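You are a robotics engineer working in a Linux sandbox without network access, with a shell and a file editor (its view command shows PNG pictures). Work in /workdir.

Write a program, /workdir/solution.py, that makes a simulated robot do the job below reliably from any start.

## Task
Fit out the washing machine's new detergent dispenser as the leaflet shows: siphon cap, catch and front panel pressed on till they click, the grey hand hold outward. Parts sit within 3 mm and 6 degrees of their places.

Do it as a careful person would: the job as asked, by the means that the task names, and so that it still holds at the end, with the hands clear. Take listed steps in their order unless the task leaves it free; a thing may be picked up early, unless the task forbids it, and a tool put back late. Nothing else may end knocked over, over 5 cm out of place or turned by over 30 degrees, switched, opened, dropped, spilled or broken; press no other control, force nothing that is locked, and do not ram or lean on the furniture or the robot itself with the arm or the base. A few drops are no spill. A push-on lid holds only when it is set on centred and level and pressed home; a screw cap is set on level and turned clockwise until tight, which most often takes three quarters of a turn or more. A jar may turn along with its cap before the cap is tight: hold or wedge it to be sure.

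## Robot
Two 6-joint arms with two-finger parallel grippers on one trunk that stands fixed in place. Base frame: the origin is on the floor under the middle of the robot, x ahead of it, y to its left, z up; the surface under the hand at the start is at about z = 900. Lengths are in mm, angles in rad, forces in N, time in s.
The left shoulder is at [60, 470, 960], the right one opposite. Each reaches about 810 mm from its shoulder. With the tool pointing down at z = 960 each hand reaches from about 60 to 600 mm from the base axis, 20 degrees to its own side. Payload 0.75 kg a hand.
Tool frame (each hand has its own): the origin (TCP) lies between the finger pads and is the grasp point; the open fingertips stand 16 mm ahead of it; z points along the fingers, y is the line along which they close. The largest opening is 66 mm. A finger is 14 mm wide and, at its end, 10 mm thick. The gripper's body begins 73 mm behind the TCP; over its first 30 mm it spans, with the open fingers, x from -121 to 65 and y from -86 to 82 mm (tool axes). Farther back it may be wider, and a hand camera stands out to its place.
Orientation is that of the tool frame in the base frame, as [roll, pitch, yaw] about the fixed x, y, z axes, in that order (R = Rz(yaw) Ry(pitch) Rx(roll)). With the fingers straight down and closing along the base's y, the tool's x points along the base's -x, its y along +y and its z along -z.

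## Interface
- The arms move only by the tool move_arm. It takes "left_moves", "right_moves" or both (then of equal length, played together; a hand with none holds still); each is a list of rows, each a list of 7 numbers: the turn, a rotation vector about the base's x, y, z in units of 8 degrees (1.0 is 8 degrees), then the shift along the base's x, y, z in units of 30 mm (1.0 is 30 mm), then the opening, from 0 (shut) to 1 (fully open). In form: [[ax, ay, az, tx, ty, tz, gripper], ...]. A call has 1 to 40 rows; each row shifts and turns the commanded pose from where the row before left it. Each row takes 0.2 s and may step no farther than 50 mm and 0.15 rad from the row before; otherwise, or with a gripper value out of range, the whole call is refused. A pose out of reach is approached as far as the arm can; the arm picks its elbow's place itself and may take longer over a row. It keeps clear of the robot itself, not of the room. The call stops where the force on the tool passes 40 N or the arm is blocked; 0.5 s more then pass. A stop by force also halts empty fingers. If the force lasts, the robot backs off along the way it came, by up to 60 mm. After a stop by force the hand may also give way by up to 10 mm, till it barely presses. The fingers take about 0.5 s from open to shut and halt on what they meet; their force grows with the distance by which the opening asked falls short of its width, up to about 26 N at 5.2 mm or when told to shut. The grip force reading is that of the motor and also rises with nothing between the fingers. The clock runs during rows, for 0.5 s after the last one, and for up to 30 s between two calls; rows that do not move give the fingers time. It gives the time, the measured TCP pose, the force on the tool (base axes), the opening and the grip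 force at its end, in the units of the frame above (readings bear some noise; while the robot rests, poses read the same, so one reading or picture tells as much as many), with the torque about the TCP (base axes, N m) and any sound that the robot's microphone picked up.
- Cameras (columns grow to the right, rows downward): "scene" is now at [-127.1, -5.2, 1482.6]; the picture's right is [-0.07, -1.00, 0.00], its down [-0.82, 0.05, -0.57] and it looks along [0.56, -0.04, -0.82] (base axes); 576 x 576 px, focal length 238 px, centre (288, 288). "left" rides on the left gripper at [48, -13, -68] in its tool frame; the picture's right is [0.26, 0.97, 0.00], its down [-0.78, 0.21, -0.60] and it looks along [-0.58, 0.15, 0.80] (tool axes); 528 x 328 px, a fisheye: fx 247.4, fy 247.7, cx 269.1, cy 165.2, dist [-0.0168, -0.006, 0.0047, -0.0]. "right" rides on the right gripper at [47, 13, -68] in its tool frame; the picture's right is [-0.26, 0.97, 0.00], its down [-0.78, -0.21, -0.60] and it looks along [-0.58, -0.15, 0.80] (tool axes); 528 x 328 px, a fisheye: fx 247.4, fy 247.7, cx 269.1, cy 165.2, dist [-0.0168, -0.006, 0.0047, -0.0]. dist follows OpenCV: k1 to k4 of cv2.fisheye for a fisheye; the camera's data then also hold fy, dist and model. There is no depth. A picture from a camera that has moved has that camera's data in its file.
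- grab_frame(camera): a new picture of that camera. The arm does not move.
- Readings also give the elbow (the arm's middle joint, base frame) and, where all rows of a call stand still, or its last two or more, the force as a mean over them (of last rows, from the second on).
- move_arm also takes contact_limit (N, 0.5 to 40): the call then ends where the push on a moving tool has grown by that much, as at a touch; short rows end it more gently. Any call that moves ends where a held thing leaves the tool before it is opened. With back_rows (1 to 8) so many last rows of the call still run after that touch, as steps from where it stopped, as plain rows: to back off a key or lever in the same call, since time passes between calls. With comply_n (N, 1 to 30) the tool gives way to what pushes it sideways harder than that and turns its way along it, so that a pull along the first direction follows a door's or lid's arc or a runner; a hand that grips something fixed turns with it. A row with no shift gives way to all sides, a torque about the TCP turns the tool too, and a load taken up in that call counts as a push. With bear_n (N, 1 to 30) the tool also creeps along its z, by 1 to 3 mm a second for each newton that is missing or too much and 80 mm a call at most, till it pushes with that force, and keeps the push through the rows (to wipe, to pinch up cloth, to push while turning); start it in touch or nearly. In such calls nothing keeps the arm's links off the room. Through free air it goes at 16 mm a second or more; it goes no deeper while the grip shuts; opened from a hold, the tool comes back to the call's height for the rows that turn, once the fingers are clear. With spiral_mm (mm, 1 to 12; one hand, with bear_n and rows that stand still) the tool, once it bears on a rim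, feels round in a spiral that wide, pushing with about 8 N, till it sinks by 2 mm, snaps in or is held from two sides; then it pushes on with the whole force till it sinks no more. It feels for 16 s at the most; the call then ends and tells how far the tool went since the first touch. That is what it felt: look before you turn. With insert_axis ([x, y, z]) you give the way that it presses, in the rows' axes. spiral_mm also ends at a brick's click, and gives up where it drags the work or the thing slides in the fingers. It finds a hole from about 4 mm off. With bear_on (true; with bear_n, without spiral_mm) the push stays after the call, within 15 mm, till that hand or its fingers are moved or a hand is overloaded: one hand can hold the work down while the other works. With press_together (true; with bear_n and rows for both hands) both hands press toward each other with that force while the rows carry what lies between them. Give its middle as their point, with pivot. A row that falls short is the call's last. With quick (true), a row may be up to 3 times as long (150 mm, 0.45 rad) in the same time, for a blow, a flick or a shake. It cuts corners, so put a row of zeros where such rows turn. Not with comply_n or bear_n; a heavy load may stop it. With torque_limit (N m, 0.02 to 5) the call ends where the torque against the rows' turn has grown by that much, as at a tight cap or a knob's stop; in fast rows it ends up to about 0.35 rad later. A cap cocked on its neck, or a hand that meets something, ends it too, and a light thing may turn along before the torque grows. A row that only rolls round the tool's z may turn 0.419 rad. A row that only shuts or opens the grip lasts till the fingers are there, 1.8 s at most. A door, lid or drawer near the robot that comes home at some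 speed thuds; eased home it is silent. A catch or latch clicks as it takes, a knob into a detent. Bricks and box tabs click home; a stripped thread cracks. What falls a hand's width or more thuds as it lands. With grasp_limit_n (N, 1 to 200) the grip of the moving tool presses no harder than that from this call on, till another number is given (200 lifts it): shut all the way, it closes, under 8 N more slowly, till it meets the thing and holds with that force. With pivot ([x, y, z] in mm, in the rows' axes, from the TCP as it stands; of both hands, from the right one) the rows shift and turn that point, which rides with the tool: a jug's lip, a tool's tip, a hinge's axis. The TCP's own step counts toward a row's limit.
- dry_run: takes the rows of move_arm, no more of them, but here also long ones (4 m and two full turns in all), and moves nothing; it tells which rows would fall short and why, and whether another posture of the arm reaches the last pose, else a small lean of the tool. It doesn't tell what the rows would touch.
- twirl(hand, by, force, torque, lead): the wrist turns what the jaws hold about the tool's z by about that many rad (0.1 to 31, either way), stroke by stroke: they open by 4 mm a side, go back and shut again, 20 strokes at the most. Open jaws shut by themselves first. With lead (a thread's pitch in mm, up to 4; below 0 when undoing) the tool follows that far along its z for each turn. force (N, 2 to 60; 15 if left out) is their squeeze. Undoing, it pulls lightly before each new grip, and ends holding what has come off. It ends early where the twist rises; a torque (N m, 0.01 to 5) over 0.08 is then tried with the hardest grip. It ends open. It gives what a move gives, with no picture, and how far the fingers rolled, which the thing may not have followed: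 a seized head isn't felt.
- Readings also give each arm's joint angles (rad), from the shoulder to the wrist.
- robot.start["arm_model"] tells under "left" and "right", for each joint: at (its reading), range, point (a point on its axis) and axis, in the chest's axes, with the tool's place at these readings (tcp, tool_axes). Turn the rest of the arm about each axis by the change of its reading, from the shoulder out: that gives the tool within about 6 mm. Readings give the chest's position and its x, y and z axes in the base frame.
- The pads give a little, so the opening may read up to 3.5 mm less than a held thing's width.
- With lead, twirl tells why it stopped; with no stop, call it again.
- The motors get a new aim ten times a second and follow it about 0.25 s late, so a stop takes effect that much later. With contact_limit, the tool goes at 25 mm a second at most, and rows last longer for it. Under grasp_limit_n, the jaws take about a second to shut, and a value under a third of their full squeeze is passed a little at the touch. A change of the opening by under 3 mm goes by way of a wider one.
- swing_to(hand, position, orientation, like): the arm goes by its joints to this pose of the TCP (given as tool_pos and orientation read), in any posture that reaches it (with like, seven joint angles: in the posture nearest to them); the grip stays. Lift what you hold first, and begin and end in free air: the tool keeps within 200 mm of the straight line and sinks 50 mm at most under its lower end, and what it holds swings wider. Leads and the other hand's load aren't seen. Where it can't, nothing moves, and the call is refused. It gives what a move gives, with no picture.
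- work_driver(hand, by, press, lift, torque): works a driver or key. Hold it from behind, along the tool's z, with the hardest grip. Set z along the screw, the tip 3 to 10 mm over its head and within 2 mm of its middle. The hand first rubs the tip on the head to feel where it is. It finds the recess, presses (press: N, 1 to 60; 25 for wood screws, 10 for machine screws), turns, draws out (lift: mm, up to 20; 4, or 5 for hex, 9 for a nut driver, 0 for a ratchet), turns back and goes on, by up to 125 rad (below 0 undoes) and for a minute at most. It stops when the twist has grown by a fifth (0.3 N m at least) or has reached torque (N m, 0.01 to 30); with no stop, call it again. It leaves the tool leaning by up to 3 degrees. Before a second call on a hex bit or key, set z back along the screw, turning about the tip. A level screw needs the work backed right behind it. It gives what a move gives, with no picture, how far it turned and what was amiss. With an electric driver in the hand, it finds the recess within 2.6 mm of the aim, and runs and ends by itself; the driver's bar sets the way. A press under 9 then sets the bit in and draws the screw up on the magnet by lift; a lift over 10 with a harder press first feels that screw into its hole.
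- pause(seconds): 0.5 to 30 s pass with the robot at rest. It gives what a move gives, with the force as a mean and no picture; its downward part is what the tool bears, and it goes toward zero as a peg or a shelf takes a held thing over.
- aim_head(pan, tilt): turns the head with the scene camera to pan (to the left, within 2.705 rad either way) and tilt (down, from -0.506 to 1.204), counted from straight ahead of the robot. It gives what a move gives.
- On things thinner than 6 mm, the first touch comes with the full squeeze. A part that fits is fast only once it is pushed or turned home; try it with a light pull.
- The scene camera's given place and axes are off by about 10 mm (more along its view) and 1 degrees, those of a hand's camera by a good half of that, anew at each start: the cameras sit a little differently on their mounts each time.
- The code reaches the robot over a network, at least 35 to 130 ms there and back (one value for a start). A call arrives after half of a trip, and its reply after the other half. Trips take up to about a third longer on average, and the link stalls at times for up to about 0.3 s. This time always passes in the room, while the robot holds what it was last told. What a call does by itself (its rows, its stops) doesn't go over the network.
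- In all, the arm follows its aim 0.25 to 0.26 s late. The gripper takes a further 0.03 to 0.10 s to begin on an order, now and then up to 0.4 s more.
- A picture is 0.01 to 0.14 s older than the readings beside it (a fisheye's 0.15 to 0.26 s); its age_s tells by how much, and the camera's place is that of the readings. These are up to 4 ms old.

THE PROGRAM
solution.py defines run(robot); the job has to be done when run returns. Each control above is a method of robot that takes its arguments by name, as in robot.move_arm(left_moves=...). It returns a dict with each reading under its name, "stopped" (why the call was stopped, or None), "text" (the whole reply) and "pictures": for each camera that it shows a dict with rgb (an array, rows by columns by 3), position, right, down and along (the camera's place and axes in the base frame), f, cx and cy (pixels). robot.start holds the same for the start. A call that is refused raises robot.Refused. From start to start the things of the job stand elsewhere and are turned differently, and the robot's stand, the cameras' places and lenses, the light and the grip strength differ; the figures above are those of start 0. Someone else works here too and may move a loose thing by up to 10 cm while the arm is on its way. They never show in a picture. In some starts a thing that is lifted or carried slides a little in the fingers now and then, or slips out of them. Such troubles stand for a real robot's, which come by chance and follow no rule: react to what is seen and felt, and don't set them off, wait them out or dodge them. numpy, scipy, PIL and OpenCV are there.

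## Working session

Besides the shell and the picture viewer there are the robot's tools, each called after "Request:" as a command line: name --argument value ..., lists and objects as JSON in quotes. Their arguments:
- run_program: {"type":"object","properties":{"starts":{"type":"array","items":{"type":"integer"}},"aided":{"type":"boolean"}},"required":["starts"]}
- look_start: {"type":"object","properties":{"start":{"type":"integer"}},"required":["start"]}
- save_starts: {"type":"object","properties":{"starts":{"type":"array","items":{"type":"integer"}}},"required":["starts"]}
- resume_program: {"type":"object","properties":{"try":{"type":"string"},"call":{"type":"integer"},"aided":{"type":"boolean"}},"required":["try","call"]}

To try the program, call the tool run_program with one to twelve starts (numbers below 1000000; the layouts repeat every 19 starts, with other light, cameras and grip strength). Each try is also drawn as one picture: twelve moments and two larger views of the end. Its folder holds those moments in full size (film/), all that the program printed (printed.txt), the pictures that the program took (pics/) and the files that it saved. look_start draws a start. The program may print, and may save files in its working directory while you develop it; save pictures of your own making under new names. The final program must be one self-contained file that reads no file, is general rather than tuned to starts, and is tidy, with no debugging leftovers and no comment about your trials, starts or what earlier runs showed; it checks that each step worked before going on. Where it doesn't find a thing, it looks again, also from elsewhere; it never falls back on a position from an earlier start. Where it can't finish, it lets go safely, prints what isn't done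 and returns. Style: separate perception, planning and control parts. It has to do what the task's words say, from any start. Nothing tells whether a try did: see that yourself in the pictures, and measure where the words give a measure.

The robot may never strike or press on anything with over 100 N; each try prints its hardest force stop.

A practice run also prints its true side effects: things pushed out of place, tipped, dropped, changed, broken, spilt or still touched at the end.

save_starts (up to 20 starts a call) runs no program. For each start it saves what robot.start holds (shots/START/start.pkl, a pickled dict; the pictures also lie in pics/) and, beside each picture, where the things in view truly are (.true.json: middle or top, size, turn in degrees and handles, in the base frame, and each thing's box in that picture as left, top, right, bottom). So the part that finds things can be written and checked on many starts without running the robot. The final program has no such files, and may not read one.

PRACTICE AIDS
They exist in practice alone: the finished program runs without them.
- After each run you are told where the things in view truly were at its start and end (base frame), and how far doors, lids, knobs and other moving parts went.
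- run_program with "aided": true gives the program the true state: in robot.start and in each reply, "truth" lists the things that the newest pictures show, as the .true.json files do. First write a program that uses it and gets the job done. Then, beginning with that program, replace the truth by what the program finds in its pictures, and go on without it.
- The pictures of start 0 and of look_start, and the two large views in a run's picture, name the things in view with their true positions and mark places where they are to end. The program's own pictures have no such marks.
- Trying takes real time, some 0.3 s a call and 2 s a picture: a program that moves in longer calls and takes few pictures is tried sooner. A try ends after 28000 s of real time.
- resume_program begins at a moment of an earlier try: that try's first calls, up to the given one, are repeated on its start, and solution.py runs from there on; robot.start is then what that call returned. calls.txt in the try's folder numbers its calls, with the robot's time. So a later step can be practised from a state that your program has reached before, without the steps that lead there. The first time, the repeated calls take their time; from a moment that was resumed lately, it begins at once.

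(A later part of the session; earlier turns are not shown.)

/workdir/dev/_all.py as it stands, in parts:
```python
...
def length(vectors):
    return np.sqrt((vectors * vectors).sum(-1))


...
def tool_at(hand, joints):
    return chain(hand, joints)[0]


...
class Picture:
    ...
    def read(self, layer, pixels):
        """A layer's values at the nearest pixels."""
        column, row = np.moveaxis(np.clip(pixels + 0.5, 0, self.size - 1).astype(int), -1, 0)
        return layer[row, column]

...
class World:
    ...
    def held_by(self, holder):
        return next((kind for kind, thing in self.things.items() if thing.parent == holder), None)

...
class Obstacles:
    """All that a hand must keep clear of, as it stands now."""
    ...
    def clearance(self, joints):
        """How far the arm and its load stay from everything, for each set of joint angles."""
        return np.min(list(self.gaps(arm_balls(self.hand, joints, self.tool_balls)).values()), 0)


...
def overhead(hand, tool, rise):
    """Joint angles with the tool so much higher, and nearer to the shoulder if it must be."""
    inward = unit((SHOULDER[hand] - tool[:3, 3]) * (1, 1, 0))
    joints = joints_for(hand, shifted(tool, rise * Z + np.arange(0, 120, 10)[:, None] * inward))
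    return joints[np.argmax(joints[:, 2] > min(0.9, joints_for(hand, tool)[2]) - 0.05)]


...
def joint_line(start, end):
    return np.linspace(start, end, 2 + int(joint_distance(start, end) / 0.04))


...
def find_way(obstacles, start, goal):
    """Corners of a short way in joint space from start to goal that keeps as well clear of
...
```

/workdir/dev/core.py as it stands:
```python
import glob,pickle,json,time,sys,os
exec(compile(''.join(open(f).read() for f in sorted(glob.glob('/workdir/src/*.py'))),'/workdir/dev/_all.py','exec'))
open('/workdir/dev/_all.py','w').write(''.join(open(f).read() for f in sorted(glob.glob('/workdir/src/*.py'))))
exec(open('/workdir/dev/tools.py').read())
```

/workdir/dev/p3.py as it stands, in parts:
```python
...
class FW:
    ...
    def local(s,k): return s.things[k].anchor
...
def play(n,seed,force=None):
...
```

View /workdir/view/p.png

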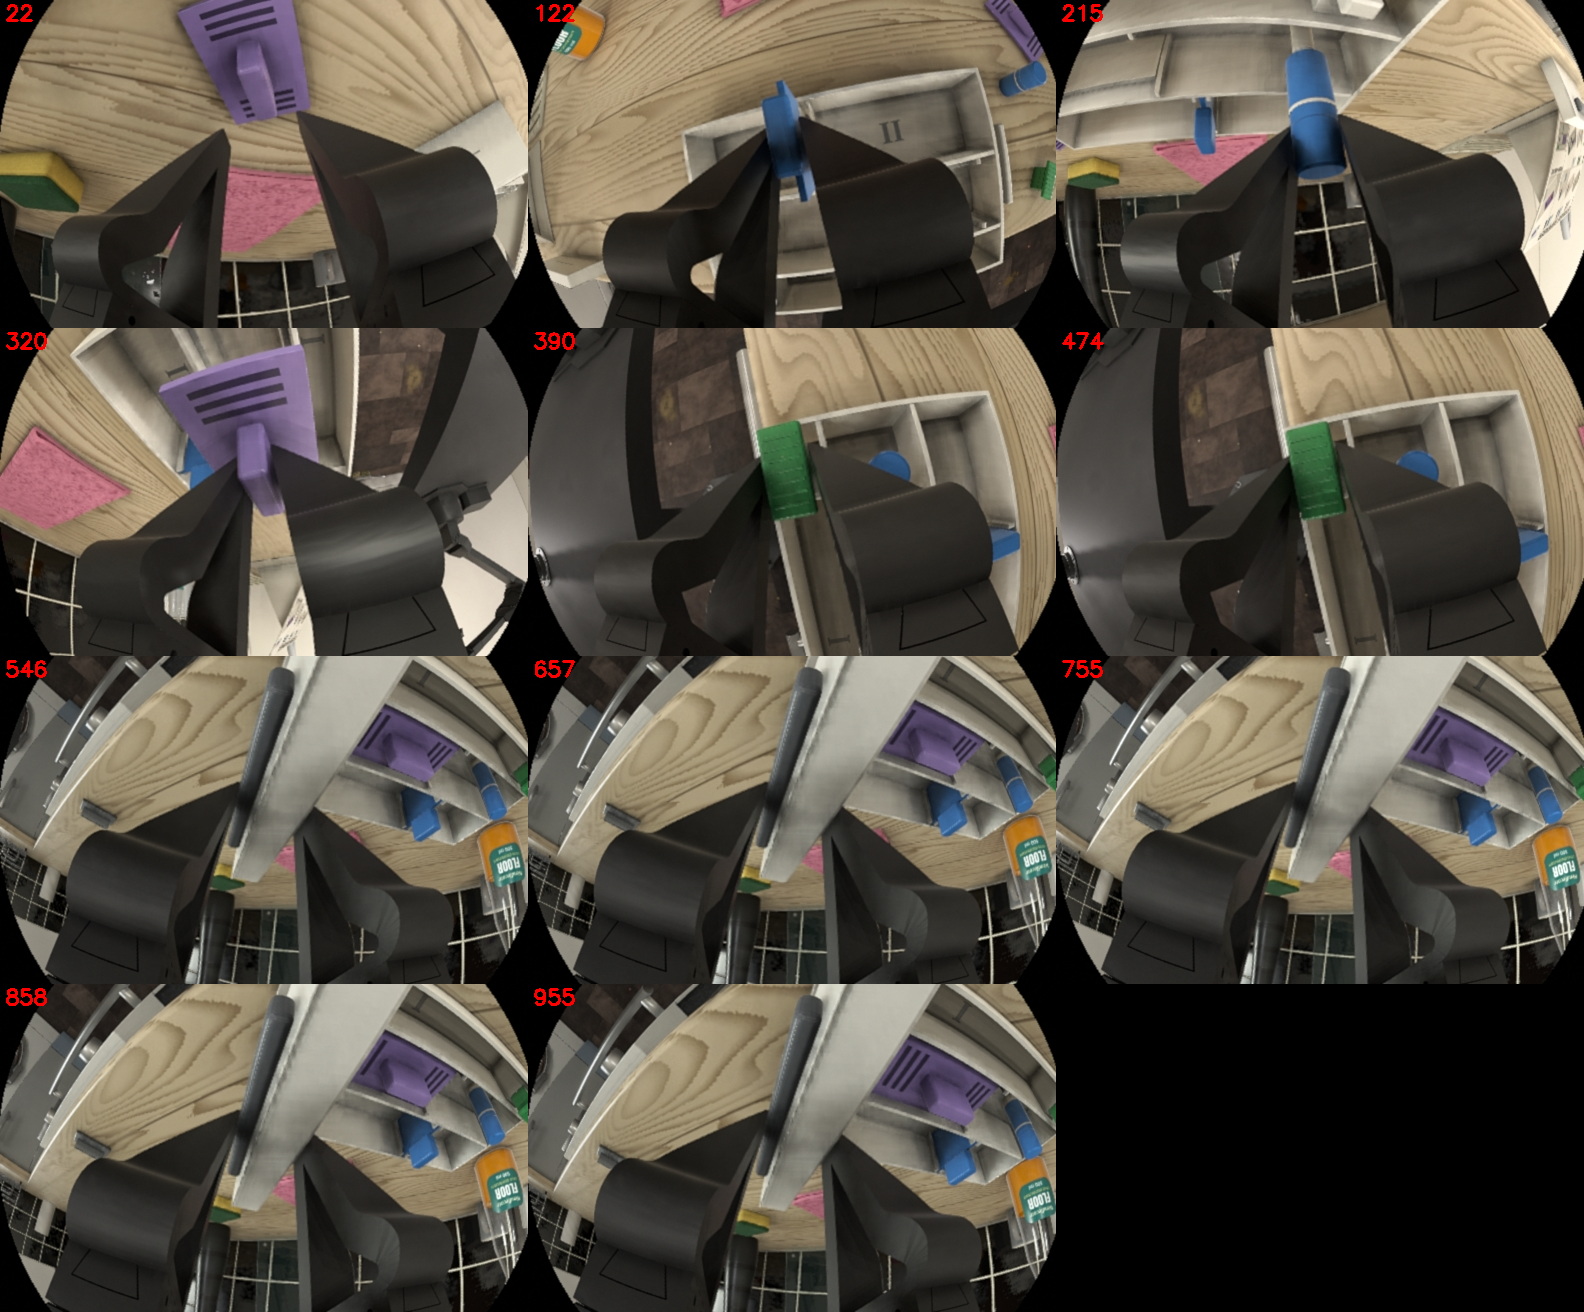

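Request:
run_program --starts '[91,86]' --aided true

```text
start 91: the program ran to its end; ended at 165 s after 72 calls; force stops 0; side effects: dd flap is still touched; picture: runs/042_start91/film.png
truly, at the start (base frame, mm): white detergent dispenser middle [431.0, 58.0, 925.0], turned -174.0 degrees; blue liquid flap middle [472.0, -542.0, 936.0], turned -109.0 degrees; purple softener cover middle [502.0, -328.0, 914.0], turned 27.0 degrees; blue siphon cap middle [495.0, -253.0, 926.0], turned -82.0 degrees; green release catch middle [332.0, -287.0, 911.0], turned 15.0 degrees; dispenser front panel middle [439.0, -137.0, 934.0], turned 122.0 degrees; leaflet middle [415.0, 405.0, 1033.0], turned -91.0 degrees; spare mop pad middle [615.0, 447.0, 905.0]; oven mode dial middle [249.0, -460.0, 798.0], turned to 0.0 degrees (shut 0.0, open 270.0)
truly, at the end (base frame, mm): white detergent dispenser middle [416.0, -90.0, 925.0], turned 165.0 degrees; blue liquid flap middle [396.0, -43.0, 991.0], turned -15.0 degrees; purple softener cover middle [502.0, -328.0, 914.0], turned 27.0 degrees; blue siphon cap middle [495.0, -253.0, 926.0], turned -82.0 degrees; green release catch middle [332.0, -287.0, 911.0], turned 15.0 degrees; dispenser front panel middle [409.0, -393.0, 934.0], turned 29.0 degrees; floor spray bottle middle [640.0, 60.0, 1003.0], turned -78.0 degrees; top drawer middle [506.0, -65.0, 772.0], slid to 0.0 (shut 0.0, open 475.0); floor spray bottle head middle [639.0, 67.0, 1036.0], turned -78.0 degrees; floor spray bottle trigger middle [632.0, 97.0, 1114.0], turned to -0.0 degrees (shut 0.0, open 20.0); leaflet middle [415.0, 405.0, 1033.0], turned -91.0 degrees; microfibre cloth middle [700.0, -230.0, 906.0];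 second drawer middle [506.0, -65.0, 630.0], slid to 0.0 (shut 0.0, open 475.0)
truly, parts that move: oven mode dial turns from 0 (shut) to 270 (open) degrees: 0 at the start, 0 to 0 on the way, 0 at the end; oven temperature dial turns from 0 (shut) to 260 (open) degrees: 0 at the start, 0 to 0 on the way, 0 at the end; top drawer slides from 0 (shut) to 475 (open) mm: 0 at the start, 0 to 0 on the way, 0 at the end; floor spray bottle trigger turns from 0 (shut) to 20 (open) degrees: -0 at the start, -0 to -0 on the way, -0 at the end; second drawer slides from 0 (shut) to 475 (open) mm: 0 at the start, 0 to 0 on the way, 0 at the end
The right hand moves the front panel.
The right hand moves the dispenser.
Setback: the dispenser is not where it was.
The right hand moves the dispenser.
The right hand fits the flap.
cpu 52

start 86: the program ran to its end; ended at 165 s after 72 calls; force stops 0; side effects: none; picture: runs/042_start86/film.png
truly, at the start (base frame, mm): white detergent dispenser middle [439.0, 248.0, 925.0], turned 124.0 degrees; blue liquid flap middle [519.0, -318.0, 936.0], turned -58.0 degrees; purple softener cover middle [424.0, 64.0, 914.0], turned 9.0 degrees; blue siphon cap middle [318.0, 2.0, 926.0], turned -5.0 degrees; green release catch middle [404.0, -169.0, 911.0], turned -111.0 degrees; dispenser front panel middle [456.0, -30.0, 934.0], turned -67.0 degrees; floor spray bottle head middle [639.0, 267.0, 1036.0], turned -78.0 degrees; floor spray bottle trigger middle [632.0, 297.0, 1114.0], turned to -0.0 degrees (shut 0.0, open 20.0); flap stand middle [519.0, -318.0, 911.0], turned -58.0 degrees; floor spray bottle middle [640.0, 260.0, 1003.0], turned -78.0 degrees; oven temperature dial middle [249.0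, -600.0, 798.0], turned to 0.0 degrees (shut 0.0, open 260.0); teaspoon middle [615.0, -560.0, 907.0], turned 82.0 degrees; top drawer middle [506.0, 135.0, 772.0], slid to 0.0 (shut 0.0, open 475.0); oven mode dial middle [249.0, -260.0, 798.0], turned to 0.0 degrees (shut 0.0, open 270.0)
truly, at the end (base frame, mm): white detergent dispenser middle [439.0, 248.0, 925.0], turned 124.0 degrees; blue liquid flap middle [519.0, -318.0, 936.0], turned -58.0 degrees; purple softener cover middle [325.0, -241.0, 914.0], turned -91.0 degrees; blue siphon cap middle [537.0, 325.0, 926.0], turned 33.0 degrees; green release catch middle [404.0, -169.0, 911.0], turned -111.0 degrees; dispenser front panel middle [456.0, -30.0, 934.0], turned -67.0 degrees; flap stand middle [519.0, -318.0, 911.0], turned -58.0 degrees; sponge middle [630.0, -270.0, 916.0]; oven mode dial middle [249.0, -260.0, 798.0], turned to 0.0 degrees (shut 0.0, open 270.0); leaflet middle [417.0, 647.0, 1033.0], turned -89.0 degrees; microfibre cloth middle [700.0, -30.0, 906.0]; top drawer middle [506.0, 135.0, 772.0], slid to 0.0 (shut 0.0, open 475.0); teaspoon middle [615.0, -560.0, 907.0], turned 82.0 degrees
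truly, parts that move: floor spray bottle trigger turns from 0 (shut) to 20 (open) degrees: -0 at the start, -0 to -0 on the way, -0 at the end; oven temperature dial turns from 0 (shut) to 260 (open) degrees: 0 at the start, 0 to 0 on the way, 0 at the end; top drawer slides from 0 (shut) to 475 (open) mm: 0 at the start, 0 to 0 on the way, 0 at the end; oven mode dial turns from 0 (shut) to 270 (open) degrees: 0 at the start, 0 to 0 on the way, 0 at the end; second drawer slides from 0 (shut) to 475 (open) mm: 0 at the start, 0 to 0 on the way, 0 at the end
The left hand moves the siphon cap.
The left hand moves the cover.
The right hand moves the front panel.
Setback: the front panel is not where it was.
The right hand moves the front panel.
Setback: the front panel is not where it was.
The right hand moves the cover.
Setback: the cover is not where it was.
The right hand moves the catch.
cpu 48
```

```bash
cd /workdir && cut -c1-150 runs/042_start86/log.txt | head -70; echo; grep -E "dispe|SETB|TRUTH" runs/042_start91/log.txt | cut -c1-150
```

```text
[4 t=11] see s dispe ok q=0.91 s=0 n=242 d=855 err [0.2 2.2 -0. 0.6]
[4 t=11] see s front ok q=0.92 s=0 n=66 d=831 err [-0.5 4.1 -0.2 0.3]
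[4 t=11] see s cover ok q=0.86 s=0 n=38 d=810 err [-2.6 4.6 -0.1 -0.2]
[4 t=11] see s catch ok q=0.57 s=0 n=16 d=813 err [3.4 6.3 0.2 -42.1]
[4 t=11] see s sipho ok q=0.82 s=0 n=20 d=741 err [-0.8 4.2 0.2 0. ]
[4 t=11] see s flap ok q=0.64 s=3 n=18 d=918 err [-8.8 11.6 0. -11.8]
[6 t=19] see l dispe ok q=0.91 s=5 n=583 d=204 err [-5.2 2. -0. 4.9]
[8 t=27] see r front ok q=0.85 s=2 n=222 d=257 err [10.9 -1.7 -0.1 177.7]
[8 t=27] see r catch ok q=0.81 s=2 n=57 d=227 err [0.9 5.9 0.1 -3.7]
[8 t=27] see r sipho ok q=0.79 s=1 n=65 d=258 err [8.8 7.2 0.2 0. ]
[8 t=27] see r flap ok q=0.70 s=11 n=45 d=323 err [-12.8 3.2 0. -7.8] step [-12.7 2. -0.3 0.8 14.2 -19.9]
[10 t=33] see l dispe ok q=0.93 s=7 n=738 d=284 err [-6.8 0. -0. 1.1]
[10 t=33] see l front NO q=0.89 s=5 n=93 d=332 err [9.7 -3.2 -0.1 176.7]
[10 t=33] see l cover ok q=0.88 s=0 n=124 d=274 err [-3.3 -0.4 -0.2 0.6]
[10 t=33] see s dispe ok q=0.90 s=2 n=206 d=856 err [-4.9 2.7 0.1 1.3]
[10 t=33] see s front NO q=0.89 s=7 n=65 d=833 err [9.7 -3.2 -0.1 176.7]
[10 t=33] see s cover ok q=0.84 s=1 n=38 d=814 err [-2.4 2.4 -0.2 0.4]
[10 t=33] see s catch ok q=0.73 s=1 n=15 d=814 err [-1.3 5.2 0.1 -4.4]
[10 t=33] see s sipho ok q=0.78 s=5 n=19 d=745 err [2.3 4.3 0.1 0. ]
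[10 t=33] see s flap ok q=0.69 s=2 n=19 d=925 err [-4.3 8.5 0.1 -4. ]
[10 t=33] MOVE siphon cap left  [533. 330.] -180 lean 12
[14 t=53] see l sipho ok q=0.77 s=2 n=94 d=186 err [0.6 4.1 0.1 0. ]
[16 t=54] see l sipho ok q=0.70 s=2 n=102 d=143 err [0.3 4.1 0.1 0. ]
[19 t=57] see l sipho ok q=0.62 s=1 n=102 d=115 err [0.3 3.9 0.1 0. ]
[20 t=59] closed 18.2 30.6
[22 t=61] slid? siphon cap 0.68 0.69 0.1
[22 t=61] see l sipho ok q=0.68 s=0 n=76 d=114 err [-0.4 4.7 0.1 0. ]
[24 t=67] slid? siphon cap 0.68 0.69 0.1
[24 t=67] see l sipho ok q=0.68 s=1 n=77 d=114 err [-5.7 7.1 1.5 0. ] rel [-2.3 2.3 1.3 -1.1]
[30 t=75] !! TRUTH mug moved [20. -130. 0.] 20 to [890. 320. 947.]
[30 t=75] see l sipho ok q=0.77 s=2 n=102 d=144 err [-6.5 5.9 0.2 0. ]
[30 t=75] MOVE cover left  [308. -150.] -90 lean 36
[33 t=85] see l cover ok q=0.91 s=0 n=115 d=144 err [-1. 4.8 -0.2 0.7]
[35 t=87] see l cover ok q=0.89 s=2 n=165 d=107 err [-1.2 5.1 -0.2 0.6]
[40 t=92] see l cover ok q=0.85 s=6 n=143 d=86 err [-0.7 4.7 -0.2 0.7]
[41 t=93] closed 8.9 31.0
[43 t=96] see l cover ok q=0.88 s=1 n=129 d=86 err [-1. 5.1 -0.5 1.7]
[45 t=101] see l cover ok q=0.89 s=1 n=129 d=86 err [2. 1.8 0.4 1.4]
[51 t=109] see l cover ok q=0.90 s=0 n=157 d=106 err [1.8 2.1 -0.1 0.9]
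[51 t=109] MOVE front panel right  [433. -240.] 150 lean 24
[55 t=125] see r front NO q=0.68 s=1 n=156 d=177 err [3.5 -1.4 -0.1 179.7]
[56 t=127] SETBACK the front panel is not where it was
[58 t=129] see r front ok q=0.85 s=2 n=210 d=270 err [4.3 -1.8 -0.1 179.7]
[58 t=129] see r catch ok q=0.80 s=1 n=54 d=238 err [-0.9 5.7 0.1 -1. ]
[58 t=129] see r flap ok q=0.79 s=1 n=59 d=329 err [-2.6 6.9 0.1 -1.4]
[58 t=129] MOVE front panel right  [433. -240.] 150 lean 24
[60 t=141] see r front NO q=0.66 s=2 n=165 d=214 err [3.3 -0.4 -0.1 179.9]
[60 t=141] SETBACK the front panel is not where it was
[62 t=146] see r dispe ok q=0.84 s=3 n=476 d=504 err [-4.2 4.4 0.1 1. ]
[62 t=146] see r front ok q=0.81 s=1 n=152 d=313 err [-1.1 2.8 -0.2 0.4]
[62 t=146] see r cover ok q=0.88 s=1 n=65 d=282 err [-0.6 1.8 -0.2 0.8]
[62 t=146] see r catch ok q=0.80 s=2 n=38 d=272 err [0.6 3.2 0. -0. ]
[62 t=146] MOVE cover right  [308. -300.] -90 lean 0
[65 t=154] see r cover ok q=0.91 s=1 n=180 d=185 err [-1.2 2.1 -0.2 0.7]
[67 t=156] !! TRUTH purple softener cover moved [13. -64. 0.] 0 to [319. -216. 914.]
[67 t=156] see r cover NO q=0.08 s=2 n=185 d=136 err [-14.2 66.1 -0.2 0.7]
[69 t=159] SETBACK the cover is not where it was
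[71 t=161] !! TRUTH purple softener cover moved [6. -25. 0.] 0 to [325. -241. 914.]
[71 t=161] see r cover ok q=0.91 s=0 n=179 d=196 err [-1. 1.5 -0.2 0.8]
[71 t=161] see r catch ok q=0.82 s=1 n=52 d=254 err [0.1 3. -0. -0. ]
[71 t=161] MOVE catch right  [408. -240.] 150 lean 0

[4 t=11] see s dispe ok q=0.85 s=0 n=281 d=805 err [-5.9 7.4 0. -0. ]
[6 t=20] !! TRUTH white detergent dispenser moved [-15. -59. 0.] 3 to [416. -1. 925.]
[6 t=20] see l dispe ok q=0.87 s=1 n=596 d=225 err [11.5 31.9 -0. -1.7]
[8 t=28] !! TRUTH white detergent dispenser moved [-3. -13. 0.] 1 to [413. -14. 925.]
[14 t=48] see s dispe NO q=0.85 s=34 n=189 d=801 err [14.5 44.9 -0. -2.7] step [-32.5 0.7 -7.1 -0.5 0.6 1.2]
[34 t=91] MOVE dispenser right  [368. -120.] -90 lean 24
[37 t=97] see r dispe NO q=0.41 s=12 n=279 d=207 err [14.5 44.9 -0. -2.7] step [-10. 1.7 1.1 1.1 1.1 -2.1]
[38 t=99] SETBACK the dispenser is not where it was
[41 t=110] see l dispe ok q=0.89 s=2 n=565 d=234 err [-3.4 -4.8 0. -1.4]
[41 t=110] MOVE dispenser right  [418. -90.] 165 lean 12
[45 t=126] see r dispe ok q=0.93 s=2 n=257 d=211 err [2.8 0.5 -0. -0.4]
[47 t=128] see r dispe ok q=0.92 s=0 n=213 d=180 err [3. 0.6 -0. -0.4]
[50 t=131] see r dispe ok q=0.90 s=0 n=193 d=157 err [3. 0.5 -0. -0.4]
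[56 t=141] see r dispe ok q=0.93 s=0 n=210 d=178 err [2.7 0.8 -0. 0.2]
[70 t=163] see r dispe ok q=0.94 s=0 n=261 d=184 err [2.8 1.1 -0. 0.3]
[72 t=164] see r dispe ok q=0.94 s=0 n=236 d=176 err [2.8 1.1 -0. 0.3]
```

Request:
save_starts --starts '[91]'

```text
shots/91: start.pkl, pics/000_scene.true.json, pics/000_right.true.json, pics/000_left.true.json
```

```bash
cd /workdir && cat > dev/p5.py <<'E'
import sys; args=sys.argv[1:]; sys.argv=sys.argv[:1]
exec(open('/workdir/dev/p3.py').read())
def way_to(W,C,hand,tool,rise):
    goal=overhead(hand,tool,rise); ob=Obstacles(W,C,hand); k=W.held_by(hand); t=time.time(); w=find_way(ob,W.q[hand],goal); t=time.time()-t; W.q[hand]=goal
    if w is None: return 'NOWAY'
    if k:
        P=tool_at(hand,np.vstack([joint_line(a,b) for a,b in zip(w,w[1:])]))@W.local(k); L=length(np.diff(P[:,:3,3],axis=0))+1e-9
        tilt=np.degrees(np.arccos(P[1:,2,2].clip(-1,1))); h=P[1:,2,3]-900; c=min(ob.clearance(joint_line(a,b)).min() for a,b in zip(w,w[1:]))
        print(f'   {k.name[:5]} legs {len(w)-1} len {L.sum():.0f} tilt mean {(tilt*L).sum()/L.sum():.0f} max {tilt.max():.0f} height mean {(h*L).sum()/L.sum():.0f} max {h.max():.0f} clear {c:.0f} {t:.1f}s')
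    return ''
for a in args: play(int(a),0)
E
(timeout 170 python3 dev/p5.py 0 1 2 3 4 11 13 > /tmp/a.txt 2>&1 &  timeout 170 python3 dev/p5.py 5 7 8 9 10 14 17 > /tmp/b.txt 2>&1; wait; cat /tmp/a.txt /tmp/b.txt | grep -E "front|flap"); cat runs/041_start91/pics/052_left.json | cut -c1-600
```

```text
   front legs 1 len 120 tilt mean 0 max 0 height mean 35 max 36 clear 32 0.0s
   flap legs 1 len 475 tilt mean 0 max 0 height mean 79 max 91 clear 16 0.1s
   front legs 2 len 301 tilt mean 2 max 4 height mean 87 max 132 clear 20 0.1s
   front legs 2 len 399 tilt mean 0 max 0 height mean 103 max 166 clear 23 0.3s
   flap legs 2 len 204 tilt mean 0 max 0 height mean 75 max 81 clear 16 0.0s
   front legs 2 len 527 tilt mean 10 max 21 height mean 82 max 126 clear 20 0.1s
   front legs 3 len 321 tilt mean 1 max 3 height mean 68 max 83 clear 21 0.4s
   flap legs 2 len 381 tilt mean 0 max 0 height mean 84 max 91 clear 16 0.1s
   front legs 1 len 234 tilt mean 0 max 0 height mean 56 max 70 clear 20 0.0s
   front legs 3 len 413 tilt mean 4 max 9 height mean 88 max 115 clear 30 0.2s
   flap legs 1 len 364 tilt mean 0 max 0 height mean 68 max 81 clear 16 0.0s
   front legs 1 len 214 tilt mean 2 max 4 height mean 54 max 70 clear 20 0.0s
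   front legs 2 len 416 tilt mean 1 max 3 height mean 62 max 83 clear 20 0.1s
   flap legs 1 len 230 tilt mean 0 max 0 height mean 62 max 81 clear 16 0.0s
   front legs 2 len 582 tilt mean 4 max 7 height mean 127 max 207 clear 22 0.2s
   flap legs 2 len 509 tilt mean 31 max 62 height mean 101 max 118 clear 16 0.1s
   front legs 3 len 418 tilt mean 19 max 62 height mean 139 max 225 clear 18 0.3s
   front legs 3 len 415 tilt mean 4 max 10 height mean 84 max 115 clear 20 0.3s
   flap legs 1 len 330 tilt mean 1 max 2 height mean 74 max 87 clear 16 0.0s
   front legs 2 len 452 tilt mean 3 max 7 height mean 129 max 207 clear 22 0.2s
   front legs 3 len 552 tilt mean 19 max 69 height mean 117 max 196 clear 18 0.7s
   flap legs 2 len 253 tilt mean 1 max 3 height mean 86 max 98 clear 16 0.0s
   front legs 3 len 614 tilt mean 24 max 66 height mean 131 max 229 clear 22 0.6s
   flap legs 2 len 469 tilt mean 1 max 2 height mean 82 max 87 clear 16 0.1s
   front legs 2 len 102 tilt mean 0 max 0 height mean 64 max 70 clear 20 0.1s
   front legs 1 len 146 tilt mean 0 max 0 height mean 34 max 35 clear 32 0.0s
   front legs 2 len 581 tilt mean 3 max 7 height mean 103 max 170 clear 21 0.1s
   flap legs 2 len 272 tilt mean 0 max 0 height mean 67 max 81 clear 16 0.0s
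   front legs 2 len 593 tilt mean 2 max 3 height mean 100 max 132 clear 22 0.1s
   front legs 2 len 316 tilt mean 0 max 0 height mean 54 max 70 clear 21 0.0s
   flap legs 2 len 344 tilt mean 1 max 3 height mean 76 max 89 clear 16 0.0s
   front legs 2 len 452 tilt mean 1 max 3 height mean 90 max 127 clear 22 0.1s
   front legs 2 len 421 tilt mean 8 max 17 height mean 70 max 115 clear 21 0.1s
   flap legs 2 len 335 tilt mean 3 max 9 height mean 87 max 118 clear 16 0.1s
   front legs 1 len 190 tilt mean 0 max 0 height mean 54 max 70 clear 20 0.0s
   flap legs 1 len 550 tilt mean 1 max 1 height mean 98 max 118 clear 16 0.0s
   front legs 2 len 189 tilt mean 6 max 12 height mean 82 max 124 clear 20 0.1s
   front legs 2 len 347 tilt mean 0 max 0 height mean 79 max 115 clear 32 0.1s
   flap legs 2 len 506 tilt mean 6 max 12 height mean 119 max 167 clear 16 0.1s
   front legs 1 len 131 tilt mean 0 max 0 height mean 54 max 70 clear 20 0.0s
{"position": [277.4, 58.3, 1119.1], "right": [-0.4215, 0.9067, 0.0169], "down": [0.7146, 0.3206, 0.6217], "along": [0.5582, 0.2741, -0.7831], "f": 247.4, "cx": 269.1, "cy": 165.2, "fy": 247.7, "dist": [-0.0168, -0.006, 0.0047, -0.0], "model": "fisheye", "age_s": 0.227}
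```

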